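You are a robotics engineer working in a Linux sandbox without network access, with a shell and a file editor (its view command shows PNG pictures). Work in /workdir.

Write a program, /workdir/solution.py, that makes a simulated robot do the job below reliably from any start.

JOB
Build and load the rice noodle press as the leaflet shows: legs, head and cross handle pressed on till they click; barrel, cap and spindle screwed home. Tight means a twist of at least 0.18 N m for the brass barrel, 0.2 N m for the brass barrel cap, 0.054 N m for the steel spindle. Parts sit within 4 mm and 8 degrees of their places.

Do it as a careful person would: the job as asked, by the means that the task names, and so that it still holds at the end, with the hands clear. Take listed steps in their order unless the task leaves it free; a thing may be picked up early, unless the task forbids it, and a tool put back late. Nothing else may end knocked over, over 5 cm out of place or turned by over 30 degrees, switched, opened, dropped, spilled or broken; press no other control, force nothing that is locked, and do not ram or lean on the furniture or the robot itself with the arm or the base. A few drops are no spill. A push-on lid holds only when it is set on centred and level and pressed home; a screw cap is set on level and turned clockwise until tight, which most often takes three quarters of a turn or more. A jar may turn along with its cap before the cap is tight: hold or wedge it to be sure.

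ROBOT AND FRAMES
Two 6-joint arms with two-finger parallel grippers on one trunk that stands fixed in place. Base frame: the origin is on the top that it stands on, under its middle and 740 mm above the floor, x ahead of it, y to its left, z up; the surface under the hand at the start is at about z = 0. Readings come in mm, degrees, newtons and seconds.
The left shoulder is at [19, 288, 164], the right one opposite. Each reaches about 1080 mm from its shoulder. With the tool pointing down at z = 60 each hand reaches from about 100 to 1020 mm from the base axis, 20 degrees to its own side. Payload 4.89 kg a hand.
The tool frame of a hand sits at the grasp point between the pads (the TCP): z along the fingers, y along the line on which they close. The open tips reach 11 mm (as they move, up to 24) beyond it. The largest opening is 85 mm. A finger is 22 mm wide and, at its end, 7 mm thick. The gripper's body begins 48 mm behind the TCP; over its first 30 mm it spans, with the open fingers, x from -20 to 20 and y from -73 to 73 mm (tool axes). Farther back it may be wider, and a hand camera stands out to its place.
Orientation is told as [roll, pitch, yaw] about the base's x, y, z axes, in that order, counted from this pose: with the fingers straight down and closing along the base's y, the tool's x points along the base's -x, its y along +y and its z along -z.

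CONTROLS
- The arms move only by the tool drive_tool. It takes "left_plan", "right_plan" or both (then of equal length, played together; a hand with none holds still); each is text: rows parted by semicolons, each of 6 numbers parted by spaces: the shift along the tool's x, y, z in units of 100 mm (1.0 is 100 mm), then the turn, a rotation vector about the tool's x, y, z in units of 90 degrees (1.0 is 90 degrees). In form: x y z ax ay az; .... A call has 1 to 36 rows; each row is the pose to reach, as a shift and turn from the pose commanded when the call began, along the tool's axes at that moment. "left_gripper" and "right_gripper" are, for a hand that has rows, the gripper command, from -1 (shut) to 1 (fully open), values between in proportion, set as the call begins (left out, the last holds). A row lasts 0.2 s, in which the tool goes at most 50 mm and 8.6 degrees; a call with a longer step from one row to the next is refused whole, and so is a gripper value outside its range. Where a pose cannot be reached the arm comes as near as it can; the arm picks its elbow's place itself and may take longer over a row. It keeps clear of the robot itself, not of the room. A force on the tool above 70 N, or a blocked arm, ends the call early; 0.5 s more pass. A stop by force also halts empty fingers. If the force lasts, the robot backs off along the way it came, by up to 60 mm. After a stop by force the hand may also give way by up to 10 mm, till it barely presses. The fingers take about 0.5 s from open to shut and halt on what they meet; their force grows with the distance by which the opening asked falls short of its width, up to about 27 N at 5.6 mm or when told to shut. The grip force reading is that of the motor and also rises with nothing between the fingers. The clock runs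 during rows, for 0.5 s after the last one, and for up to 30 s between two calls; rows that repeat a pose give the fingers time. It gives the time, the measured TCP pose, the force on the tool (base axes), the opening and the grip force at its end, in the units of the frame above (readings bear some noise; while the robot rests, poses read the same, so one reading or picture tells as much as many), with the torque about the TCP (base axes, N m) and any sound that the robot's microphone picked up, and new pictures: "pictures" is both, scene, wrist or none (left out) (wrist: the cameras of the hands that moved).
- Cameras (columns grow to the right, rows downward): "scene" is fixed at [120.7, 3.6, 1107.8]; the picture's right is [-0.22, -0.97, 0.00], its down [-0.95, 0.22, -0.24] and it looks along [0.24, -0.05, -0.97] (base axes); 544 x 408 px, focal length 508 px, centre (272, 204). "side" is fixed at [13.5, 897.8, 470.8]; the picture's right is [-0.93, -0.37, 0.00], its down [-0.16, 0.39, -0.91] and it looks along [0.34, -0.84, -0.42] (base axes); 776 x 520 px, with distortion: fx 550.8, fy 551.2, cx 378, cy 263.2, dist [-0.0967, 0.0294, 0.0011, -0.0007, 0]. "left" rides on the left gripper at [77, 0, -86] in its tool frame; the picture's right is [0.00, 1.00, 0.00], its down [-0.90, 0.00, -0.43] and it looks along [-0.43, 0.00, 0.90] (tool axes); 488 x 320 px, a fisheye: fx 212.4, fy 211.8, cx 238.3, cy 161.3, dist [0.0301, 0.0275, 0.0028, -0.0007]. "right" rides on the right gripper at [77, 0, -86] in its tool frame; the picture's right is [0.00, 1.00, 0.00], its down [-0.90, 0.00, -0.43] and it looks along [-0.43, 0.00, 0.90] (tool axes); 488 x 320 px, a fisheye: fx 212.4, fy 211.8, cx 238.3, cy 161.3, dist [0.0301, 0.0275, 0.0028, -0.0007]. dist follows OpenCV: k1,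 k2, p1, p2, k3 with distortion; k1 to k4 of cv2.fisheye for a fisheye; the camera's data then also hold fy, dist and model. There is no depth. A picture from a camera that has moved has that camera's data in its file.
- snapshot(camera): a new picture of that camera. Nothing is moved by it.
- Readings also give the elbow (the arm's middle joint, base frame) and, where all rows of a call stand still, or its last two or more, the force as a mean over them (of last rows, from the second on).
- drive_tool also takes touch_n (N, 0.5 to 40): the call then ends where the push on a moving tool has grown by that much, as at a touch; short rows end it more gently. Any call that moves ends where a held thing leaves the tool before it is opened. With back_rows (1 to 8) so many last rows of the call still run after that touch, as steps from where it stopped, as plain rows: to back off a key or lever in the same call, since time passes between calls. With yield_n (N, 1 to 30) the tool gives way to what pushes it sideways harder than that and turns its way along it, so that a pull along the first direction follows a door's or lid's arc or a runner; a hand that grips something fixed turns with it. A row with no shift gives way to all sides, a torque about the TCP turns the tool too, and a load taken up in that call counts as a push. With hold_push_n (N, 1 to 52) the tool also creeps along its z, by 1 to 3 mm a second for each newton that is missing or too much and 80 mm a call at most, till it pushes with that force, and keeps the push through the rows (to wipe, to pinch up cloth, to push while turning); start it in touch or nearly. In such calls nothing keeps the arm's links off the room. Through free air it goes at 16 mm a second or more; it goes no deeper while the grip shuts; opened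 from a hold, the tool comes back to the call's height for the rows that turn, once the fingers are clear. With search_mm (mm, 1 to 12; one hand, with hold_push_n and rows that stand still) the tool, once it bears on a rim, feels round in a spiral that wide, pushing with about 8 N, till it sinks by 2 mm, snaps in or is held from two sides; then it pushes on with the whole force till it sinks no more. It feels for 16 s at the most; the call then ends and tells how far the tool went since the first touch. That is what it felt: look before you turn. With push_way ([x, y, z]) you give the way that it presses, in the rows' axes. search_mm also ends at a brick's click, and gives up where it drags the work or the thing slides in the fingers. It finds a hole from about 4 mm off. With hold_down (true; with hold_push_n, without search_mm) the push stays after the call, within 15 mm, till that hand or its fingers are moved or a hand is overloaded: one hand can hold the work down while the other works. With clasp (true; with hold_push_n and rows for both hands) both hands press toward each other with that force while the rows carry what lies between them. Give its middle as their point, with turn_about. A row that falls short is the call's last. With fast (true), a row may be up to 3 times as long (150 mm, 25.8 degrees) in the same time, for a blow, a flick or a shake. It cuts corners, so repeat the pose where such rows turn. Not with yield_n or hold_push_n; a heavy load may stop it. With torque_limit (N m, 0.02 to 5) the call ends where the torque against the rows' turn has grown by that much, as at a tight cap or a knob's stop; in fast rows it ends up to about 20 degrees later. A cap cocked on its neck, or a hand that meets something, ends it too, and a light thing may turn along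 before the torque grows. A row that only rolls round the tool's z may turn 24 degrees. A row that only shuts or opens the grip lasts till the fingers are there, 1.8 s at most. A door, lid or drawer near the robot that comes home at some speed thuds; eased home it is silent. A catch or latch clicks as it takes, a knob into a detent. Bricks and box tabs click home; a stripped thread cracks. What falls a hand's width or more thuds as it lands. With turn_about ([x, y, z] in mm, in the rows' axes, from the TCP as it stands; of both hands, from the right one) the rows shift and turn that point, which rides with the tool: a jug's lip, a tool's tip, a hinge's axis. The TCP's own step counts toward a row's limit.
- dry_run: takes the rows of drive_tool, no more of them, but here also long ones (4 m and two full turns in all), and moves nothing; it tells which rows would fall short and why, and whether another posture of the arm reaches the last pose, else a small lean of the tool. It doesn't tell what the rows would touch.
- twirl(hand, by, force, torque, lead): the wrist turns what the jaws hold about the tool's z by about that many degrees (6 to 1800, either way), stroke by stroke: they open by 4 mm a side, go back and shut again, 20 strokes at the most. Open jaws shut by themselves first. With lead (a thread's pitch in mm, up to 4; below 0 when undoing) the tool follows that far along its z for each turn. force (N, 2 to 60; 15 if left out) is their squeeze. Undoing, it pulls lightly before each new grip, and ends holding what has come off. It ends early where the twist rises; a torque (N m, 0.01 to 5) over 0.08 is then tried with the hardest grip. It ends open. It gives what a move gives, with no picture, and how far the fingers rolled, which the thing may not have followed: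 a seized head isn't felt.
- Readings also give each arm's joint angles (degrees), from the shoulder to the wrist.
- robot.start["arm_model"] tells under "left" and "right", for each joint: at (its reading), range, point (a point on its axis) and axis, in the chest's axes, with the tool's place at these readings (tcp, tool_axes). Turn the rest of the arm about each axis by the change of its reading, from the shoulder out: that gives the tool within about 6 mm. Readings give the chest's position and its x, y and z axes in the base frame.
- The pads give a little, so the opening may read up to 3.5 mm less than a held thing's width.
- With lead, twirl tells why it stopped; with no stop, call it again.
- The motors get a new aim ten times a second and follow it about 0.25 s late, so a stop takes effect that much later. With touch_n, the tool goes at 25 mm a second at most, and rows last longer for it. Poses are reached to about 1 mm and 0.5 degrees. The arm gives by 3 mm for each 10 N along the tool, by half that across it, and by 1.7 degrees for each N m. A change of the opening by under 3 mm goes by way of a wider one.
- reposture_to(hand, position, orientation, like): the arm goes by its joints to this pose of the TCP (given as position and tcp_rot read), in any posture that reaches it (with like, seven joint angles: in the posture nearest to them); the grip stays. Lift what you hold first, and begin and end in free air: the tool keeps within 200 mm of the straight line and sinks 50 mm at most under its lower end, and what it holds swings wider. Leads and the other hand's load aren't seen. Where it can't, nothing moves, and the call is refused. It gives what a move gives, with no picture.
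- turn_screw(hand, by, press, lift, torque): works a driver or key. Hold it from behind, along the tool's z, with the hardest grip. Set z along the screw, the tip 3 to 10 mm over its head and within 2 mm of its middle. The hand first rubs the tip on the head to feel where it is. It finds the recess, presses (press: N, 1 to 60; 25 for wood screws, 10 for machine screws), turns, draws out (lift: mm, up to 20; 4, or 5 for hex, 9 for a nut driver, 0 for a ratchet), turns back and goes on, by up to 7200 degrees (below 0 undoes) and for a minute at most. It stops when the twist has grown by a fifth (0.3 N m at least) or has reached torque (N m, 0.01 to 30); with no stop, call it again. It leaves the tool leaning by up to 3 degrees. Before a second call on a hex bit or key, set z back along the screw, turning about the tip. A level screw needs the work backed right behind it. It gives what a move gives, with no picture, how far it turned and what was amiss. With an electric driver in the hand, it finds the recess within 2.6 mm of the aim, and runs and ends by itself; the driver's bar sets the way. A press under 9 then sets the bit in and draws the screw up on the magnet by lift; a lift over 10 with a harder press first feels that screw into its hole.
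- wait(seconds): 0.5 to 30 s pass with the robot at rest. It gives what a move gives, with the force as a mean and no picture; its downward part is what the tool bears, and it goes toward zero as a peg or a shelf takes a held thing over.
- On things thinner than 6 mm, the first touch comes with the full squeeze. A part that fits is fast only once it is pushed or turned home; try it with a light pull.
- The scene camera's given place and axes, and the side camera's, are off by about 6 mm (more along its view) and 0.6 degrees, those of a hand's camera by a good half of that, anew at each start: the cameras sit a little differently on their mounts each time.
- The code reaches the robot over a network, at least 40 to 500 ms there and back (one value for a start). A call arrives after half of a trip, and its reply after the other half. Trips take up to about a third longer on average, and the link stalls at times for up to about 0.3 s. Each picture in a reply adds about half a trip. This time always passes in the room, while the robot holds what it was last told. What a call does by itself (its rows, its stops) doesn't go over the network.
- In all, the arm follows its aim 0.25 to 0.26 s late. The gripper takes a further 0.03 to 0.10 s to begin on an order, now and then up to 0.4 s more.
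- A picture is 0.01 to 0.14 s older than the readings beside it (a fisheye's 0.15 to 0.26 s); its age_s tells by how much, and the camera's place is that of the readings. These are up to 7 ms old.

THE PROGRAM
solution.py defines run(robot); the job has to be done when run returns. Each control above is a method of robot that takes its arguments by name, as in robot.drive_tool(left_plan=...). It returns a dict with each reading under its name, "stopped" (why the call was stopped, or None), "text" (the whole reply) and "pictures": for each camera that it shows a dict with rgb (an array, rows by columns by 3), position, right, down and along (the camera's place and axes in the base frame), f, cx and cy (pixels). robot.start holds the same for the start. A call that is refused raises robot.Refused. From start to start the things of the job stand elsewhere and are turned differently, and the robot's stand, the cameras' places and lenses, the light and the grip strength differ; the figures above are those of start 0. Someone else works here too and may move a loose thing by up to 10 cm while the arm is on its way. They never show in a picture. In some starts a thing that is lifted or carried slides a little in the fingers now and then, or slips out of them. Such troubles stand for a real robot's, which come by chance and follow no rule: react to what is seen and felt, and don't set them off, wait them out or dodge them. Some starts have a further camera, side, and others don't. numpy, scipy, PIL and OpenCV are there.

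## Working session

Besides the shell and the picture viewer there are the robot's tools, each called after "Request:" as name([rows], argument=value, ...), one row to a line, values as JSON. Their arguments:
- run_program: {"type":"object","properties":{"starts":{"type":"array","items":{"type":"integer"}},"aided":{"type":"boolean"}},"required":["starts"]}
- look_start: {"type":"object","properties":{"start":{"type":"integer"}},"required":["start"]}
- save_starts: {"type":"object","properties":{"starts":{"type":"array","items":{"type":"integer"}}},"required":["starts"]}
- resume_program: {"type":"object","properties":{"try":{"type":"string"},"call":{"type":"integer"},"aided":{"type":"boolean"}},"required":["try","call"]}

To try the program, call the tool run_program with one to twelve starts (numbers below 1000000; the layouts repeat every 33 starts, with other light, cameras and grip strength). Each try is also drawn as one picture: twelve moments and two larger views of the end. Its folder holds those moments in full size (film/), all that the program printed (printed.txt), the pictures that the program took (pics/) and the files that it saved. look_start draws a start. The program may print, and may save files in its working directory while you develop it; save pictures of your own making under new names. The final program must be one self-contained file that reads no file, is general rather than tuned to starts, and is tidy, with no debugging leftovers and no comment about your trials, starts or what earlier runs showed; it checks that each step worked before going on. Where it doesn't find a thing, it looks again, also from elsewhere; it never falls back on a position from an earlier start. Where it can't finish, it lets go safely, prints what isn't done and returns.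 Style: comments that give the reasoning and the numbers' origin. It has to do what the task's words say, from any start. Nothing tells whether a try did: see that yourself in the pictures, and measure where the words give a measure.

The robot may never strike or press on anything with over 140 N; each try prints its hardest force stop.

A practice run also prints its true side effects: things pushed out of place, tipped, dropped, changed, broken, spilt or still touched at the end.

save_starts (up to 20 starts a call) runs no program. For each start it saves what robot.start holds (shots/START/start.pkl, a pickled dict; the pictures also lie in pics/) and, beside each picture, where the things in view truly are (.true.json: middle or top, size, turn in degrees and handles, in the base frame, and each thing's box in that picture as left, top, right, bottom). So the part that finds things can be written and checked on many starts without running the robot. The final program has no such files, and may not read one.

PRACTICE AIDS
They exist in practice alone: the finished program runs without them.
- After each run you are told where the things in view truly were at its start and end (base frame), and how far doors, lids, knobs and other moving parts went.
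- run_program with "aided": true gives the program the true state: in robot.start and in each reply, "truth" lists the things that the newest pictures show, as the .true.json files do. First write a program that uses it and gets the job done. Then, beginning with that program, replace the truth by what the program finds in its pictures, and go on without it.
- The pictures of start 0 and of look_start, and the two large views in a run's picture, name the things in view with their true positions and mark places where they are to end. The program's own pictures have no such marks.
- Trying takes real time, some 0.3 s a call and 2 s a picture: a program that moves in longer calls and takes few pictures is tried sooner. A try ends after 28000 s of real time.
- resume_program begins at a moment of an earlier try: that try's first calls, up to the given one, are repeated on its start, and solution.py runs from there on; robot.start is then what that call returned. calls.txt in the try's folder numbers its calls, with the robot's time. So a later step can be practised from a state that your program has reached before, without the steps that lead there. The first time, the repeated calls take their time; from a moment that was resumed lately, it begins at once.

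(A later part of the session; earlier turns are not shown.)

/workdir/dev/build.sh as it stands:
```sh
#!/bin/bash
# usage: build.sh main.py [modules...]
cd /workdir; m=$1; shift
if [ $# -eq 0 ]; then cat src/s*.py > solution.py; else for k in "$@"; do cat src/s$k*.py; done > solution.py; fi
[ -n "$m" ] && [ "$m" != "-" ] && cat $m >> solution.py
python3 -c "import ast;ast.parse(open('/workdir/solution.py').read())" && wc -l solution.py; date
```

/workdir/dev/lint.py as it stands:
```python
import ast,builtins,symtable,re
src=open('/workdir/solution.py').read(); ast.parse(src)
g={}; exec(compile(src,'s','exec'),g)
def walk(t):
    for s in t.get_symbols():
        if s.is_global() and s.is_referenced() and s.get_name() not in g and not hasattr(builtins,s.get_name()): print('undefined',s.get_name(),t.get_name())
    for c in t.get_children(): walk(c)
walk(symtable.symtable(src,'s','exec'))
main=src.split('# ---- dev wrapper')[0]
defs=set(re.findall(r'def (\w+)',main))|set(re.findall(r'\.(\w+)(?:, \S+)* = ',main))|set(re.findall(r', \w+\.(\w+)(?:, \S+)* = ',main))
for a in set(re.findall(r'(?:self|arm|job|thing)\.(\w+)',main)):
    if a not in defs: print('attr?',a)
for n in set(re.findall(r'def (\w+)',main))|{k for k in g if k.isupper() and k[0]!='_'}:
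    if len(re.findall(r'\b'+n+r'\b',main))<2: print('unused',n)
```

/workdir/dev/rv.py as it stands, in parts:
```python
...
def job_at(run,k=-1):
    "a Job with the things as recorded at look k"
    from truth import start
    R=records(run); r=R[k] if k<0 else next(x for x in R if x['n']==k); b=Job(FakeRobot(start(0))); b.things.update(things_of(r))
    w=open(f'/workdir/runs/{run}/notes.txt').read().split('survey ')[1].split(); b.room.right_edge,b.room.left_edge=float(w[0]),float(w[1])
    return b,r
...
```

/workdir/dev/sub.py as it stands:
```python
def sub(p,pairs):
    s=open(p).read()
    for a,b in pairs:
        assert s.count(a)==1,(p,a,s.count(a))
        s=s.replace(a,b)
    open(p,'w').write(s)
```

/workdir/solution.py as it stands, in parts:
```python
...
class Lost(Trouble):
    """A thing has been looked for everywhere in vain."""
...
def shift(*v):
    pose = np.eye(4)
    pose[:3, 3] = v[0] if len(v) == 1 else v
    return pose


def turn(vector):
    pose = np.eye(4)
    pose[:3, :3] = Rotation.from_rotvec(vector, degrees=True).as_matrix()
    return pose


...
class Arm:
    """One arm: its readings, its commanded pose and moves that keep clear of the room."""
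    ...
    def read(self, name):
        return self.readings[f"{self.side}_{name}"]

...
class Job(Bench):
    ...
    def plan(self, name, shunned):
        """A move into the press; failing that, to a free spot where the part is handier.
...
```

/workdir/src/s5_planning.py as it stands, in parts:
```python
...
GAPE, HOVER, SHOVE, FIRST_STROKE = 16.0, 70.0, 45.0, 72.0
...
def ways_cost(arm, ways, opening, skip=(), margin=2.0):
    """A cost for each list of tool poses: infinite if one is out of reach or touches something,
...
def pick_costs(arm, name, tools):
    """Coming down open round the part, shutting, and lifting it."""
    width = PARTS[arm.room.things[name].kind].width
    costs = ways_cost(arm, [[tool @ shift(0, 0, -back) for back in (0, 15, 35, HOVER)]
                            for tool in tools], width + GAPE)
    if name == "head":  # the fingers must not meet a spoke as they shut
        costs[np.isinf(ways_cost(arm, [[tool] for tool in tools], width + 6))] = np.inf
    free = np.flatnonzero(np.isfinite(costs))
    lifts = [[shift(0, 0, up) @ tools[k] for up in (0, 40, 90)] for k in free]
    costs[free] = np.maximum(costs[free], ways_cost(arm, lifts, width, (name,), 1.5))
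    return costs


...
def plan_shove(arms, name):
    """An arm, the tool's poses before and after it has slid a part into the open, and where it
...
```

```bash
cd /workdir && cp dev/final_043.py solution.py; for r in runs/044_*; do echo "== $r"; sed -n '/seated head/,$p' $r/notes.txt | grep -v "press \[" | cut -c1-170; done
```

```text
== runs/044_start1021
[144|341] seated head err[ 0.2 -0.3 -1.3] tilt 0/0 calls 1 clicked 1
[156|380] PLAN disc left ((4, 2.7), 300, 0, 0) 12 
[158|383] confirm disc 1.01 moved 1.2 err[-0.2 -0.6 -0.3] tilt 0/0
[167|400] load 1.14  d [-0.8  0.2  0.1] [-0.1  0.8 -0. ] err[ 0.4 -0.7  0.3] tilt 1/1
[167|400] confirm base 1.28 moved 0.1 err[ 0.1 -0.6 -1.3] tilt 0/0
[172|410] lower True calls 1 xyz [ 0.2  0.6 16.3] clicked 4
[175|414] seated disc err[-0.1 -0.5 -0.8] tilt 0/0 calls 1 clicked 4
[175|414] DONE clicked 4
[176|419] END real 691 cpu 68 rss 344 vm
== runs/044_start176
[155|307] seated head err[ 1.   0.2 -1.9] tilt 0/0 calls 1 clicked 3
[167|344] PLAN disc right ((4, 2.7), 30, 15, 0) 26 
[170|354] confirm disc 1.13 moved 1.6 err[ 0.5  0.6 -0.5] tilt 0/0
[179|369] DROPPED disc [ 308.1 -194.5  140.4] base [ 324.  -143.9    9.1]
[179|369] RAISE the disc has slipped out of the fingers
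[179|369] SLIP [('disc', array([ 328.5, -140.4,  161.2]))]
[192|396] NOT SEATED disc err[-95.4  57.1  -4.9] tilt 0/11 calls 11 clicked 4
[192|396] SEARCH disc
[196|402] found disc [ 421.3 -199.8    3. ] 1.10 tilt 0 err[ 1.3  0.2 -5. ] tilt 0/11
[200|409] inspect disc 1.31 tilt 10 err[ 0.9  0.3 -1.2] tilt 10/11
[200|409] PLAN disc right ((4, 2.7), 315, 0, 0) 17 
[202|416] confirm disc 1.30 moved 0.4 err[ 0.8  0.2 -1.6] tilt 6/11
[210|427] !! ['stopped in row 5 (right hand): the held thing left the tool; the commanded pose is now the measured one']
[210|427] RAISE the disc has slipped out of the fingers
[210|427] SLIP [('disc', array([ 421. , -201.1,   82. ]))]
[211|429] SEARCH disc
[215|434] found disc [ 441.  -181.9    3. ] 1.13 tilt 0 err[ 1.   0.1 -0. ] tilt 0/0
[219|441] inspect disc 1.19 tilt 0 err[ 1.2  0.2 -0.1] tilt 0/0
[219|441] SHOVE disc
[229|480] SEARCH disc
[233|486] found disc [ 442.7 -224.4    3. ] 1.20 tilt 0 err[-0.3  0.6 -0. ] tilt 0/0
[237|494] inspect disc 1.33 tilt 0 err[-0.2  0.8 -0. ] tilt 0/0
[237|494] SHOVE disc
[244|523] SEARCH disc
[248|529] found disc [ 478.5 -187.7    3. ] 1.24 tilt 0 err[-0.5  0.3 -0. ] tilt 0/0
[252|535] inspect disc 1.34 tilt 0 err[-0.8  0.9 -0.1] tilt 0/0
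[252|535] SHOVE disc
[261|561] SEARCH disc
[265|567] found disc [ 474.2 -143.1    3. ] 1.38 tilt 0 err[ 0.2 -0.1 -0. ] tilt 0/0
[269|573] inspect disc 1.22 tilt 0 err[-0.2 -1.  -0.1] tilt 0/0
[269|573] SHOVE disc
[276|599] SEARCH disc
[280|605] found disc [ 461.5 -100.3    3. ] 1.40 tilt 0 err[ 0.5 -0.3  0. ] tilt 0/0
[284|611] inspect disc 1.31 tilt 0 err[ 0.1 -1.2 -0.1] tilt 0/0
[284|611] SHOVE disc
[291|640] RAISE the disc could not be picked up
[291|640] TROUBLE []
[291|640] SEARCH disc
[295|646] found disc [463.  -55.    2.9] 1.28 tilt 0 err[-0.   0.  -0.1] tilt 0/0
[299|653] inspect disc 1.06 tilt 0 err[-0.3 -0.5 -0. ] tilt 0/0
[299|653] SHOVE disc
[305|681] SEARCH disc
[309|687] found disc [442.2 -39.    2.9] 1.32 tilt 0 err[-0.8  0.  -0.1] tilt 0/0
[313|693] inspect disc 1.36 tilt 0 err[-1.1  0.1 -0.1] tilt 0/0
[313|693] SHOVE disc
[320|720] SEARCH disc
[324|726] found disc [393.4 -39.1   2.9] 1.13 tilt 0 err[ 0.4 -0.1 -0.1] tilt 0/0
[328|734] inspect disc 1.13 tilt 0 err[ 0.4  0.  -0.1] tilt 0/0
[328|734] SHOVE disc
[335|762] SEARCH disc
[339|768] found disc [434.9 -29.7   2.9] 1.31 tilt 0 err[-0.1 -0.7 -0.1] tilt 0/0
[343|774] inspect disc 1.14 tilt 0 err[-0.1 -1.2 -0. ] tilt 0/0
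[343|774] SHOVE disc
[350|801] SEARCH disc
[354|806] found disc [458.8 -72.8   2.9] 1.31 tilt 0 err[-0.2 -0.8 -0.1] tilt 0/0
[358|813] inspect disc 1.15 tilt 0 err[-0.6 -0.7 -0. ] tilt 0/0
[358|813] SHOVE disc
[364|842] RAISE the disc could not be picked up
[364|842] TROUBLE []
[364|842] SEARCH disc
[368|848] found disc [449.6 -31.2   3. ] 1.47 tilt 0 err[-0.4  0.8 -0. ] tilt 0/0
[372|854] inspect disc 1.32 tilt 0 err[-0.6 -0.2 -0.1] tilt 0/0
[372|854] SHOVE disc
[379|885] SEARCH disc
[383|890] found disc [453.4 -80.1   2.9] 1.40 tilt 0 err[-0.6 -1.1 -0.1] tilt 0/0
[387|896] inspect disc 1.35 tilt 0 err[-0.  -0.2 -0. ] tilt 0/0
[387|896] SHOVE disc
[396|924] SEARCH disc
[400|929] found disc [430.4 -37.5   2.9] 1.40 tilt 0 err[-0.6 -0.5 -0.1] tilt 0/0
[404|936] inspect disc 1.13 tilt 0 err[-1.  -0.6 -0. ] tilt 0/0
[404|936] SHOVE disc
[413|964] SEARCH disc
[417|970] found disc [454.7 -80.1   2.9] 1.32 tilt 0 err[-0.3 -1.1 -0.1] tilt 0/0
[421|977] inspect disc 1.11 tilt 0 err[-0.9 -0.9 -0. ] tilt 0/0
[421|977] SHOVE disc
[427|1003] SEARCH disc
[431|1009] found disc [431.2 -38.    2.9] 1.37 tilt 0 err[ 0.2 -0.  -0.1] tilt 0/0
[435|1016] inspect disc 1.10 tilt 0 err[-0.3 -0.4 -0. ] tilt 0/0
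[435|1016] SHOVE disc
[441|1044] RAISE the disc could not be picked up
[441|1044] TROUBLE []
[441|1044] SEARCH disc
[445|1049] found disc [456.  -81.1   2.9] 1.38 tilt 0 err[-0.  -0.1 -0.1] tilt 0/0
[449|1056] inspect disc 1.11 tilt 0 err[-0.6  0.  -0. ] tilt 0/0
[449|1056] SHOVE disc
[456|1085] SEARCH disc
[460|1091] found disc [432.  -37.9   2.9] 1.36 tilt 0 err[-0.  -0.9 -0.1] tilt 0/0
[464|1097] inspect disc 1.14 tilt 0 err[-0.6 -1.1 -0. ] tilt 0/0
[464|1097] SHOVE disc
[471|1124] SEARCH disc
[475|1129] found disc [456.6 -80.2   2.9] 1.34 tilt 0 err[-0.4 -0.2 -0.1] tilt 0/0
[479|1136] inspect disc 1.09 tilt 0 err[-1.1 -0.1 -0. ] tilt 0/0
[479|1136] SHOVE disc
[486|1163] SEARCH disc
[490|1169] found disc [432.3 -37.4   2.9] 1.37 tilt 0 err[-0.7 -0.4 -0.1] tilt 0/0
[494|1176] inspect disc 1.15 tilt 0 err[-1.1 -0.3 -0. ] tilt 0/0
[494|1176] SHOVE disc
[500|1202] SEARCH disc
[504|1207] found disc [457.5 -78.6   2.9] 1.35 tilt 0 err[-0.5 -0.6 -0.1] tilt 0/0
[508|1214] inspect disc 1.14 tilt 0 err[-0.8 -0.2 -0. ] tilt 0/0
[508|1214] SHOVE disc
[515|1243] RAISE the disc could not be picked up
[515|1243] TROUBLE []
[515|1243] SEARCH disc
[519|1249] found disc [432.7 -35.4   2.9] 1.43 tilt 0 err[-0.3 -0.4 -0.1] tilt 0/0
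[523|1256] inspect disc 1.13 tilt 0 err[-0.7 -0.6 -0. ] tilt 0/0
[523|1256] SHOVE disc
[530|1285] SEARCH disc
[534|1290] found disc [458.4 -78.1   2.9] 1.33 tilt 0 err[-0.6 -0.1 -0.1] tilt 0/0
[538|1297] inspect disc 1.12 tilt 0 err[-1.4 -0.2 -0. ] tilt 0/0
[538|1297] SHOVE disc
[546|1327] SEARCH disc
[550|1333] found disc [445.2 -37.1   3. ] 1.43 tilt 0 err[ 0.2 -0.1  0. ] tilt 0/0
[554|1339] inspect disc 1.31 tilt 0 err[ 0.3 -0.9 -0.1] tilt 0/0
[554|1339] SHOVE disc
[561|1367] SEARCH disc
[565|1372] found disc [396.2 -37.8   3. ] 1.21 tilt 0 err[ 0.2  0.2 -0. ] tilt 0/0
[569|1381] inspect disc 1.12 tilt 0 err[ 0.7  0.4 -0. ] tilt 0/0
[569|1381] SHOVE disc
[576|1408] SEARCH disc
[580|1413] found disc [438.2 -30.8   2.9] 1.32 tilt 0 err[-0.8 -0.8 -0.1] tilt 0/0
[584|1419] inspect disc 1.06 tilt 0 err[-0.9 -1.4 -0.1] tilt 0/0
[584|1419] SHOVE disc
[592|1446] RAISE the disc could not be picked up
[592|1446] TROUBLE []
[592|1446] SEARCH disc
[596|1452] found disc [463.  -74.    2.9] 1.40 tilt 0 err[-1.  -1.  -0.1] tilt 0/0
[600|1459] inspect disc 1.10 tilt 0 err[-1.2 -1.1 -0. ] tilt 0/0
[600|1459] SHOVE disc
[607|1488] SEARCH disc
[611|1494] found disc [431.  -39.4   3. ] 1.43 tilt 0 err[-0.   0.6 -0. ] tilt 0/0
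[615|1500] inspect disc 1.29 tilt 0 err[-0.2 -0.2 -0.1] tilt 0/0
[615|1500] SHOVE disc
[624|1532] SEARCH disc
[628|1538] found disc [456.8 -82.3   2.9] 1.38 tilt 0 err[-0.2 -0.3 -0.1] tilt 0/0
[632|1545] inspect disc 1.14 tilt 0 err[-0.7 -0.2 -0. ] tilt 0/0
[632|1545] SHOVE disc
[640|1575] SEARCH disc
[644|1581] found disc [450.6 -36.6   2.9] 1.27 tilt 0 err[-0.4 -0.6 -0.1] tilt 0/0
[648|1587] inspect disc 1.37 tilt 0 err[ 0.1 -0.7 -0.1] tilt 0/0
[648|1587] SHOVE disc
[655|1612] SEARCH disc
[659|1618] found disc [406.2 -15.7   2.9] 1.27 tilt 0 err[ 0.2 -0.7 -0.1] tilt 0/0
[663|1624] inspect disc 1.42 tilt 0 err[ 0.6 -0.9 -0. ] tilt 0/0
[663|1624] SHOVE disc
[670|1650] RAISE the disc could not be picked up
[671|1658] END real 2402 cpu 424 rss 342 vm
== runs/044_start177
[130|263] seated head err[-0.3 -0.1 -1.2] tilt 0/0 calls 1 clicked 1
[158|352] PLAN disc right ((4, 2.7), 15, 0, 0) 16 
[161|362] confirm disc 1.15 moved 1.1 err[-0.  -0.4 -0.1] tilt 0/0
[172|379] DROPPED disc [ 293.1 -135.8  139.6] base [300.  -78.1   9.8]
[172|379] RAISE the disc has slipped out of the fingers
[172|379] SLIP [('disc', array([303.1, -77. , 162.7]))]
[185|409] NOT SEATED disc err[  4.2  96.2 -10.7] tilt 1/178 calls 11 clicked 1
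[185|409] SEARCH disc
[189|415] found disc [ 301.1 -172.7   15.5] 1.01 tilt 14 err[2.1 0.3 1.5] tilt 14/178
[193|422] inspect disc 1.00 tilt 1 err[ 0.  -0.9  0.7] tilt 1/178
[193|422] PLAN disc right ((4, 2.7), 105, 0, 0) 15 
[195|429] confirm disc 1.03 moved 1.1 err[-0.5 -0.6  1.6] tilt 2/178
[204|444] load 0.87  d [-0.3  0.3 -0. ] [-0.1  0.8  0. ] err[-0.2 -1.5  1. ] tilt 1/179
[204|444] confirm base 1.14 moved 1.8 err[-0.6 -1.8 -1.2] tilt 0/0
[210|453] lower True calls 1 xyz [ 0.  -0.7 16.2] clicked 1
[215|460] seated disc err[-0.6 -1.1 -0.7] tilt 0/180 calls 3 clicked 1
[215|460] DONE clicked 1
[216|466] END real 780 cpu 83 rss 355 vm
== runs/044_start178
[142|333] seated head err[ 0.   0.2 -1.5] tilt 0/0 calls 1 clicked 4
[142|333] PLAN disc left ((4, 2.7), 300, 0, 0) 7 
[144|338] confirm disc 1.11 moved 0.6 err[ 0.  -0.1 -0.3] tilt 0/0
[152|355] DROPPED disc [257.9  55.8 139.6] base [263.2  93.9   9.5]
[152|355] RAISE the disc has slipped out of the fingers
[152|355] SLIP [('disc', array([262.3,  93.9, 162.9]))]
[165|387] NOT SEATED disc err[-49.7 109.9   0.1] tilt 0/180 calls 11 clicked 4
[165|387] SEARCH disc
[169|394] found disc [312.2 -15.3   3. ] 1.39 tilt 0 err[ 0.2  0.7 -0. ] tilt 0/180
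[173|402] inspect disc 1.12 tilt 0 err[ 0.3  0.3 -0.1] tilt 0/180
[173|402] SHOVE disc
[180|433] SEARCH disc
[184|440] found disc [358.9 -11.4   2.9] 1.43 tilt 0 err[ 0.9 -0.4 -0.1] tilt 0/180
[188|447] inspect disc 1.46 tilt 0 err[ 0.7 -0.5 -0.1] tilt 0/180
[188|447] SHOVE disc
[196|479] SEARCH disc
[200|486] found disc [398.6   6.9   2.9] 1.36 tilt 0 err[ 0.6 -0.1 -0.1] tilt 0/180
[204|494] inspect disc 1.38 tilt 0 err[ 0.8 -0.1 -0.1] tilt 0/180
[204|494] SHOVE disc
[211|524] SEARCH disc
[215|530] found disc [418.1  37.9   2.9] 1.37 tilt 0 err[ 0.1 -0.1 -0.1] tilt 0/180
[219|539] inspect disc 1.54 tilt 0 err[ 0.2  0.1 -0.1] tilt 0/180
[219|539] SHOVE disc
[226|566] SEARCH disc
[230|573] found disc [387.3   9.1   2.9] 1.47 tilt 0 err[ 0.3 -0.9 -0.1] tilt 0/180
[234|580] inspect disc 1.53 tilt 0 err[ 0.8 -0.5 -0. ] tilt 0/180
[234|580] SHOVE disc
[241|606] RAISE the disc could not be picked up
[241|606] TROUBLE []
[241|606] SEARCH disc
[245|613] found disc [419.9  39.7   2.9] 1.31 tilt 0 err[-0.1 -0.3 -0.1] tilt 0/180
[249|621] inspect disc 1.53 tilt 0 err[-0.  -0.3 -0.1] tilt 0/180
[249|621] SHOVE disc
[258|653] SEARCH disc
[262|659] found disc [388.4   8.1   2.9] 1.47 tilt 0 err[ 0.4 -0.9 -0.1] tilt 0/180
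[266|667] inspect disc 1.55 tilt 0 err[ 0.6 -0.5 -0.1] tilt 0/180
[266|667] SHOVE disc
[274|700] SEARCH disc
[278|706] found disc [418.6  38.7   2.9] 1.30 tilt 0 err[ 0.6 -0.3 -0.1] tilt 0/180
[282|715] inspect disc 1.48 tilt 0 err[ 0.6 -0.2 -0.1] tilt 0/180
[282|715] SHOVE disc
[291|745] SEARCH disc
[295|751] found disc [389.5   6.1   2.9] 1.47 tilt 0 err[-0.5 -0.9 -0.1] tilt 0/180
[299|759] inspect disc 1.54 tilt 0 err[-0.2 -0.4 -0.1] tilt 0/180
[299|759] SHOVE disc
[307|785] SEARCH disc
[311|791] found disc [411.3  44.1   2.9] 1.31 tilt 0 err[ 0.3 -0.9 -0.1] tilt 0/180
[315|800] inspect disc 1.52 tilt 0 err[ 0.6 -0.4 -0. ] tilt 0/180
[315|800] SHOVE disc
[323|828] RAISE the disc could not be picked up
[323|828] TROUBLE []
[323|828] SEARCH disc
[327|835] found disc [389.7   8.1   2.9] 1.45 tilt 0 err[-0.3 -0.9 -0.1] tilt 0/180
[331|843] inspect disc 1.51 tilt 0 err[ 0.  -0.6 -0.1] tilt 0/180
[331|843] SHOVE disc
[337|872] SEARCH disc
[341|879] found disc [409.7  44.    2.9] 1.35 tilt 0 err[ 0.7  0.  -0.1] tilt 0/180
[345|887] inspect disc 1.49 tilt 0 err[ 0.7  0.1 -0.1] tilt 0/180
[345|887] SHOVE disc
[354|918] SEARCH disc
[358|925] found disc [387.8   6.2   2.9] 1.47 tilt 0 err[-0.2 -0.8 -0.1] tilt 0/180
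[362|933] inspect disc 1.53 tilt 0 err[ 0.2 -0.1 -0. ] tilt 0/180
[362|933] SHOVE disc
[371|962] SEARCH disc
[375|969] found disc [419.1  37.1   2.9] 1.37 tilt 0 err[ 0.1  0.1 -0.1] tilt 0/180
[379|977] inspect disc 1.47 tilt 0 err[ 0.2  0.1 -0.1] tilt 0/180
[379|977] SHOVE disc
[386|1004] SEARCH disc
[390|1011] found disc [389.4   4.6   2.9] 1.48 tilt 0 err[ 0.4 -0.4 -0.1] tilt 0/180
[394|1019] inspect disc 1.51 tilt 0 err[ 0.7 -0.1 -0. ] tilt 0/180
[394|1019] SHOVE disc
[401|1046] RAISE the disc could not be picked up
[401|1046] TROUBLE []
[401|1046] SEARCH disc
[405|1053] found disc [411.5  41.5   2.9] 1.36 tilt 0 err[ 0.5 -0.5 -0.1] tilt 0/180
[409|1062] inspect disc 1.51 tilt 0 err[ 0.8 -0.4 -0.1] tilt 0/180
[409|1062] SHOVE disc
[418|1094] SEARCH disc
[422|1101] found disc [410.8  -5.2   2.9] 1.45 tilt 0 err[-0.2 -1.2 -0.1] tilt 0/180
[426|1108] inspect disc 1.52 tilt 0 err[-0.1 -0.6 -0.1] tilt 0/180
[426|1108] SHOVE disc
[434|1136] SEARCH disc
[438|1143] found disc [419.3  38.    2.9] 1.31 tilt 0 err[ 0.3 -0.  -0.1] tilt 0/180
[442|1151] inspect disc 1.50 tilt 0 err[ 0.4  0.  -0.1] tilt 0/180
[442|1151] SHOVE disc
[451|1180] SEARCH disc
[455|1186] found disc [390.8   6.8   2.9] 1.48 tilt 0 err[-0.2 -0.2 -0.1] tilt 0/180
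[459|1194] inspect disc 1.55 tilt 0 err[ 0.3  0.1 -0.1] tilt 0/180
[459|1194] SHOVE disc
[466|1222] SEARCH disc
[470|1228] found disc [410.   41.9   2.9] 1.35 tilt 0 err[ 0.  -0.1 -0.1] tilt 0/180
[474|1237] inspect disc 1.51 tilt 0 err[ 0.4  0.1 -0.1] tilt 0/180
[474|1237] SHOVE disc
[483|1268] RAISE the disc could not be picked up
[483|1268] TROUBLE []
[483|1268] SEARCH disc
[487|1275] found disc [416.3  -1.7   2.9] 1.48 tilt 0 err[ 0.3 -0.7 -0.1] tilt 0/180
[491|1283] inspect disc 1.56 tilt 0 err[ 0.7 -0.3 -0.1] tilt 0/180
[491|1283] SHOVE disc
[500|1314] SEARCH disc
[504|1321] found disc [374.5 -12.1   2.9] 1.43 tilt 0 err[-0.5 -0.1 -0.1] tilt 0/180
[508|1329] inspect disc 1.32 tilt 0 err[-0.4 -0.  -0. ] tilt 0/180
[508|1329] SHOVE disc
[516|1361] SEARCH disc
[520|1367] found disc [406.7  16.9   2.9] 1.32 tilt 0 err[ 0.7 -0.1 -0.1] tilt 0/180
[524|1374] inspect disc 1.43 tilt 0 err[ 0.4 -0.2 -0.1] tilt 0/180
[524|1374] SHOVE disc
[530|1402] SEARCH disc
[534|1408] found disc [425.8  53.3   2.9] 1.37 tilt 0 err[-0.2 -0.7 -0.1] tilt 0/180
[538|1416] inspect disc 1.53 tilt 0 err[ 0.2 -0.6 -0.1] tilt 0/180
[538|1416] SHOVE disc
[545|1442] SEARCH disc
[549|1448] found disc [404.9  15.2   2.9] 1.45 tilt 0 err[-0.1 -0.8 -0.1] tilt 0/180
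[553|1456] inspect disc 1.52 tilt 0 err[ 0.3 -0.6 -0.1] tilt 0/180
[553|1456] SHOVE disc
[562|1486] RAISE the disc could not be picked up
[562|1486] TROUBLE []
[562|1486] SEARCH disc
[566|1492] found disc [425.4  52.    2.9] 1.36 tilt 0 err[ 0.4  0.  -0.1] tilt 0/180
[570|1500] inspect disc 1.49 tilt 0 err[ 0.5  0.1 -0. ] tilt 0/180
[570|1500] SHOVE disc
[579|1531] SEARCH disc
[583|1538] found disc [403.7  14.2   2.9] 1.47 tilt 0 err[-0.3 -0.8 -0.1] tilt 0/180
[587|1546] inspect disc 1.50 tilt 0 err[ 0.2 -0.2 -0.1] tilt 0/180
[587|1546] SHOVE disc
[596|1577] SEARCH disc
[600|1584] found disc [425.5  50.6   2.9] 1.30 tilt 0 err[ 0.5 -0.4 -0.1] tilt 0/180
[604|1592] inspect disc 1.51 tilt 0 err[ 0.6 -0.2 -0.1] tilt 0/180
[604|1592] SHOVE disc
[612|1620] SEARCH disc
[616|1626] found disc [395.1  19.4   2.9] 1.48 tilt 0 err[ 0.1 -0.6 -0.1] tilt 0/180
[620|1634] inspect disc 1.50 tilt 0 err[ 0.3 -0.1 -0.1] tilt 0/180
[620|1634] SHOVE disc
[627|1660] SEARCH disc
[631|1667] found disc [416.7  55.8   2.9] 1.33 tilt 0 err[-0.3 -0.2 -0.1] tilt 0/180
[635|1675] inspect disc 1.50 tilt 0 err[ 0.2 -0.1 -0.1] tilt 0/180
[635|1675] SHOVE disc
[641|1701] RAISE the disc could not be picked up
[641|1701] TROUBLE []
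[641|1701] SEARCH disc
[645|1708] found disc [395.3  18.7   2.9] 1.44 tilt 0 err[ 0.3 -0.3 -0.1] tilt 0/180
[649|1715] inspect disc 1.52 tilt 0 err[ 0.6  0.  -0.1] tilt 0/180
[649|1715] SHOVE disc
[656|1741] SEARCH disc
[660|1747] found disc [406.4  34.8   2.9] 1.34 tilt 0 err[ 0.4 -0.2 -0.1] tilt 0/180
[664|1756] inspect disc 1.48 tilt 0 err[ 0.8  0.  -0.1] tilt 0/180
[664|1756] SHOVE disc
[673|1785] SEARCH disc
[677|1791] found disc [375.8   3.2   2.9] 1.47 tilt 0 err[-0.2 -0.8 -0.1] tilt 0/180
[681|1799] inspect disc 1.54 tilt 0 err[ 0.2 -0.6 -0. ] tilt 0/180
[681|1799] SHOVE disc
[690|1829] SEARCH disc
[694|1835] found disc [404.   35.9   2.9] 1.35 tilt 0 err[ 0.  -0.1 -0.1] tilt 0/180
[698|1844] inspect disc 1.49 tilt 0 err[ 0.4 -0.1 -0.1] tilt 0/180
[698|1844] SHOVE disc
[704|1872] SEARCH disc
[708|1879] found disc [383.5  -2.7   2.9] 1.47 tilt 0 err[ 0.5 -0.7 -0.1] tilt 0/180
[712|1887] inspect disc 1.53 tilt 0 err[ 1.  -0.3 -0.1] tilt 0/180
[712|1887] SHOVE disc
[721|1920] RAISE the disc could not be picked up
[722|1925] END real 2731 cpu 460 rss 336 vm
```

```bash
cd /workdir; sed -n 14,52p src/s4_motion.py; grep -n -A22 "^def hand_spheres" src/s1_geometry.py; grep -n -A4 "^def tip_reach" src/s1_geometry.py; for r in runs/039_* runs/042_*; do echo -n "$(basename $r | cut -c1-3,10-) $(grep END $r/notes.txt | cut -d' ' -f1,4); "; done; echo; for r in runs/043_*; do echo -n "$(basename $r| cut -c10-) $(tail -1 $r/calls.txt | cut -d' ' -f1,2) $(stat -c %y $r/solution.py | cut -c12-16)-$(stat -c %y $r/film.png | cut -c12-16); "; done; echo; grep -h -A12 "DROPPED disc\|SLIP \[('disc" runs/04[0-2]*/notes.txt runs/03*/notes.txt | grep "disc" | cut -c1-140 | head -30; grep -n "^#20[3-9] \|^#210 " runs/044_start176/log.txt | cut -c1-260
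```

```text
class Room:
    """What the arms have to keep clear of. Until they are seen, walls and leaflet count as near."""

    def __init__(self):
        self.right_edge, self.left_edge = -520.0, 620.0
        self.nook = 0.0  # a part has rolled so far past the right edge, so finger tips may go there
        self.things = {}

    def fixed_distance(self, points):
        x, y, z = np.moveaxis(points, -1, 0)
        # A wall stands just behind the table's right edge; on the left lies another's work.
        distance = np.minimum(y - self.right_edge + 10 + self.nook * (z < 50), BACK_WALL - x)
        distance = np.minimum(distance, np.maximum(self.left_edge + 70 - y,
                                                   z - np.where(x > 440, LEAFLET_TOP, 130)))
        distance = np.minimum(distance, np.maximum(SHELF_FRONT - x, SHELF_UNDER - z))
        for start, end, radius in MAST:
            mast = capsule_distance(points, np.array(start, float), np.array(end, float), radius)
            distance = np.minimum(distance, mast)
        leaflet = self.things.get("leaflet")
        pose, half_width = (leaflet.pose, 210) if leaflet else (shift(460, 0, 0), 400)
        x, y, z = np.moveaxis(apply(inverse(pose), points), -1, 0)
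        slope = np.radians(LEAFLET_SLOPE)
        easel = np.maximum(np.maximum(z * np.cos(slope) - x * np.sin(slope), z - LEAFLET_TOP),
                           np.abs(y) - half_width)
        return np.minimum(distance, easel + 8)

    def thing_distance(self, points, radii, skip=()):
        """How far each row of spheres stays from the table and the things on it."""
        distance = points[..., 2] - radii
        for name, thing in self.things.items():
            near = np.linalg.norm(points - thing.centre, axis=-1) < thing.radius + radii + 40
            if name not in skip and name != "leaflet" and near.any():
                sizes = np.broadcast_to(radii, near.shape)[near]
                distance[near] = np.minimum(distance[near],
                                            thing.distance(points[near], sizes + 30) - sizes)
        return distance.min(1)


# ---------------------------------------------------------------------------------- moving
195:def hand_spheres(opening):
196-    """The gripper, its camera and the box opposite as spheres (x, y, z, radius) in the tool frame."""
197-    tip, half = tip_reach(opening), opening / 2
198-    spheres = [(0, 0, -100, 40), (80, 0, -100, 21), (55, 0, -115, 12)]
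199-    for sign in (-1, 1):
200-        spheres += [(x, sign * (half + 3.5), tip - back, 3.5)
201-                    for x in (-7.5, 0, 7.5) for back in (3.5, 10, 17, 24, 31)]
202-        spheres += [(x, sign * (half + 8), tip - 40, 9) for x in (-5, 5)]
203-        spheres += [(x, sign * (half + 12), tip - 54, 14) for x in (-5, 5)]
204-        spheres += [(0, sign * (0.6 * half + 28), tip - 72, 20), (0, sign * 22, -72, 24),
205-                    (0, sign * (0.2 * half + 45), -58 - 0.4 * half, 20), (8, sign * 12, -65, 14),
206-                    (-46, sign * 16, -101, 20)]
207-    return np.array(spheres, float)
208-
209-
210-def link_spheres(links):
211-    """Capsules as rows of spheres: centres (poses, spheres, 3) and radii."""
212-    centres, radii = [], []
213-    for start, end, radius in links:
214-        count = int(np.linalg.norm(end[0] - start[0]) / radius) + 2
215-        centres.append(start[:, None] + (end - start)[:, None] * np.linspace(0, 1, count)[:, None])
216-        radii += [radius] * count
217-    return np.concatenate(centres, 1), np.array(radii, float)
190:def tip_reach(opening):
191-    """How far the finger tips lie beyond the TCP: 11 mm open, 24 mm shut, on 57 mm links."""
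192-    return np.sqrt(57.0 ** 2 - (opening / 2 - 5) ** 2) - 32.5
193-
194-
0391001 [563|1069] 1780; 0391006 [514|1061] 1685; 039154 [539|1120] 1781; 039155 [525|1134] 1745; 039156 [522|1039] 1704; 039157 [457|866] 1457; 039158 [485|930] 1510; 039159 [573|1234] 1952; 039160 [521|979] 1631; 039161 [548|1225] 1912; 039162 [483|895] 1474; 039163 [552|1348] 2145; 042164 [601|1219] 2424; 042165 [268|595] 1158; 042166 [781|1794] 3304; 042167 [467|1011] 1932; 042168 [374|722] 1961; 042169 [747|1567] 3022; 042170 [629|1523] 2906; 042171 [673|1327] 2480; 042172 [594|1240] 2496; 042173 [623|1323] 2545; 042174 [530|1031] 2015; 042175 [723|1727] 3189; 
1012 512 1038.9 15:41-00:00; 1013 519 1016.6 15:41-00:00; 1014 575 1192.6 15:41-00:00; 1015 504 1142.4 15:41-00:00; 1016 545 1113.5 15:40-00:00; 1017 838 2031.2 15:41-00:00; 1018 536 1011.4 15:40-00:00; 1019 481 1040.6 15:41-00:00; 1020 576 1232.7 15:41-00:00; 1021 386 935.3 15:40-00:00; 1022 493 1064.9 15:41-00:00; 1023 477 883.3 15:40-00:00; 
[200|461] SLIP [('disc', array([ 241.3, -297.3,  131.2]))]
[201|463] SEARCH disc
[205|468] found disc [ 235.9 -298.8   23. ] 0.98 tilt 0 err[-0.1  1.2 -0. ] tilt 0/0
[209|476] inspect disc 1.08 tilt 0 err[-0.1  1.   0.1] tilt 0/0
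[209|476] PLAN disc right ((4, 2.7), 30, 15, 0) 26 
[211|481] confirm disc 1.16 moved 0.2 err[0.  1.1 0.2] tilt 0/0
[229|514] seated disc err[-0.3  0.2 -1.3] tilt 0/0 calls 3 clicked 4
[169|357] SLIP [('disc', array([ 237.3, -260.5,   60.6]))]
[170|359] SEARCH disc
[174|365] found disc [ 234.2 -264.9   23. ] 1.09 tilt 0 err[ 0.2 -0.9 -0. ] tilt 0/0
[174|365] PLAN disc right ((4, 2.7), 30, 15, 0) 21 
[176|370] confirm disc 1.24 moved 0.6 err[ 0.4 -0.4 -0. ] tilt 0/0
[191|394] seated disc err[ 0.4  0.7 -1.2] tilt 0/0 calls 1 clicked 4
[176|371] DROPPED disc [ 251.8 -237.3  107.6] base [299.9 -78.    9.6]
[176|371] RAISE the disc has slipped out of the fingers
[176|371] SLIP [('disc', array([ 251.8, -237.2,  126.8]))]
[177|372] SEARCH disc
[181|378] found disc [ 251.5 -238.2   23. ] 1.13 tilt 0 err[-0.5 -1.2 -0. ] tilt 0/0
[185|385] inspect disc 1.16 tilt 0 err[ 0.1 -1.3 -0. ] tilt 0/0
[185|385] PLAN disc right ((4, 2.7), 15, 0, 0) 16 
[187|392] confirm disc 1.13 moved 0.4 err[ 0.1 -1.  -0. ] tilt 0/0
[203|416] seated disc err[ 0.9  0.2 -1. ] tilt 0/0 calls 1 clicked 4
[664|1592] SLIP [('disc', array([328.3,  31.1, 122.5]))]
[667|1596] seated disc err[ 1.4 -1.3 -4.7] tilt 1/3 calls 1 clicked 0
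[154|308] SLIP [('disc', array([ 243.7, -246.9,   61.9]))]
[155|310] SEARCH disc
[159|316] found disc [ 239.5 -249.7   22.9] 1.28 tilt 0 err[ 0.5  0.3 -0.1] tilt 0/0
[163|323] inspect disc 1.26 tilt 0 err[ 0.5  0.6 -0.1] tilt 0/0
[163|323] PLAN disc right ((4, 2.7), 15, 15, 0) 18 
[165|328] confirm disc 1.58 moved 0.1 err[ 0.6  0.6 -0.1] tilt 0/0
300:#203 t=417.3 r1.8 drive right_plan=3r[0.0497 -0.00997 0.156 -0.00806 -0.0429 0.00061] | [425.6, -205.8, 79.7] [0.0, 5.9, -44.7] F[-0.3, 0.5, -0.3] T0.0 w66.2 f0.0 ['head pan, tilt: [-15.2, 64.7]']
301:#204 t=420.6 r3.6 drive touch_n=6 right_plan=12r[0 0 0.55 -0 0 -0] | [422.0, -202.4, 25.4] [0.0, 6.0, -44.7] F[0.2, -0.5, 0.1] T0.04 w66.2 f0.0 ['head pan, tilt: [-15.2, 64.7]']
302:#205 t=421.4 r0.9 drive right_plan=1r[0.00503 0.00726 -0.00027 0 0 0] | [422.4, -201.6, 24.5] [0.0, 5.9, -44.8] F[0.6, 0.4, 0.4] T0.01 w66.2 f0.1 ['head pan, tilt: [-15.2, 64.7]']
303:#206 t=422.1 r1.0 drive right_plan=1r[0.00374 0.0013 -0.00675 0 0 0] | [421.4, -201.2, 25.6] [0.0, 6.0, -44.8] F[-0.7, -0.3, 0.3] T-0.01 w66.2 f0.1 ['head pan, tilt: [-15.2, 64.7]']
304:#207 t=422.9 r1.0 drive right_plan=1r[-0.00395 0.00425 0.00019 0 0 0] | [422.7, -201.5, 25.3] [0.0, 6.0, -44.8] F[0.2, 0.1, 0.7] T-0.03 w66.2 f0.2 ['head pan, tilt: [-15.2, 64.7]']
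305:#208 t=424.4 r2.6 drive right_plan=1r[0 0 0 0 0 0] right_gripper=-1.0 | [422.8, -201.1, 25.5] [0.0, 6.0, -44.8] F[0.3, 0.2, -0.1] T-0.06 w49.3 f30.8 ['head pan, tilt: [-15.2, 64.7]']
306:#209 t=425.9 r2.7 drive right_plan=5r[0.0205 0.00017 -0.199 0 0 0] | [422.0, -201.1, 45.2] [0.0, 5.9, -44.8] F[-0.6, 0.1, 0.3] T0.01 w49.3 f30.4 ['head pan, tilt: [-15.2, 64.7]']
307:#210 t=427.3 r2.5 drive right_plan=7r[0.0718 0.0006 -0.696 0 0 0] | [421.0, -201.1, 82.0] [0.3, 5.8, -44.8] F[0.4, -0.6, 0.7] T0.0 w0.2 f24.9 ['head pan, tilt: [-15.2, 64.7]', 'stopped in row 5 (right hand): the held thing left the tool; the commanded pose
```

```bash
cd /workdir && cat > /tmp/e.py <<'EOF'
exec(open('/workdir/dev/sub.py').read())
sub('src/s5_planning.py',[('''    costs[free] = np.maximum(costs[free], ways_cost(arm, lifts, width, (name,), 1.5))
''','''    margin = 0.7 if name == "disc" else 1.5  # shut on the thin disc, the tips are 1.3 mm over its foot
    costs[free] = np.maximum(costs[free], ways_cost(arm, lifts, width, (name,), margin))
''')])
EOF
python3 /tmp/e.py; cat > /tmp/t.py <<'EOF'
exec(open('/workdir/dev/rv.py').read())
j,r=job_at(sys.argv[1],int(sys.argv[2])); j.fallen.add('disc'); p=j.plan('disc',[])
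print(j.things['disc'].centre,p[0] and (p[0].arm.side,p[0].grasp,round(p[0].cost)),p[1])
if sys.argv[1].endswith('8'):
    j.things['piston'].pose=shift(420,-20,20)@turn(90*X); print(plan_shove(j.arms,'piston')[3], j.things['piston'].high[2] + np.array([GAPE, -5]))
EOF
(timeout 40 python3 /tmp/t.py 044_start178 173 & timeout 40 python3 /tmp/t.py 044_start176 237; wait); grep -c "hold_push_n=3 " runs/044_*/log.txt; dev/build.sh - && cp solution.py dev/final_045.py; diff dev/final_043.py solution.py | grep '^>' | awk '{ if (length($0)>112) print "LONG", $0 }'; python3 dev/lint.py 2>&1 | tail -4
cat > dev/main_cap.py <<'EOF'


# Practice only: gives up after 2640 s of real time.
import time as _time
_cap = [_time.time() + 2640]
_call = Arm.call


def _capped(self, control, **arguments):
    if _time.time() > _cap[0]:
        _cap[0] = _time.time() + 40
        raise Lost("the practice time limit is reached")
    return _call(self, control, **arguments)


Arm.call = _capped
EOF
dev/build.sh dev/main_cap.py; python3 -c "import solution"; grep -n "^class Lost" -A2 solution.py
```

```text
[ 442.7 -224.4    3. ] ('right', Grasp(hold=(4, 2.7), azimuth=45, tilt=0, flip=0), 20) True
[312.2 -15.3   3. ] ('right', Grasp(hold=(4, 2.7), azimuth=90, tilt=0, flip=0), 23) True
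ends [42. 21.]
runs/044_start1021/log.txt:0
runs/044_start176/log.txt:0
runs/044_start177/log.txt:0
runs/044_start178/log.txt:0
2295 solution.py
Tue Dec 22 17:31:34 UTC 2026
attr? bevel
attr? goes
attr? solids
attr? back
2311 solution.py
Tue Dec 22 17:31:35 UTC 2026
33:class Lost(Trouble):
34-    """A thing has been looked for everywhere in vain."""
35-
```

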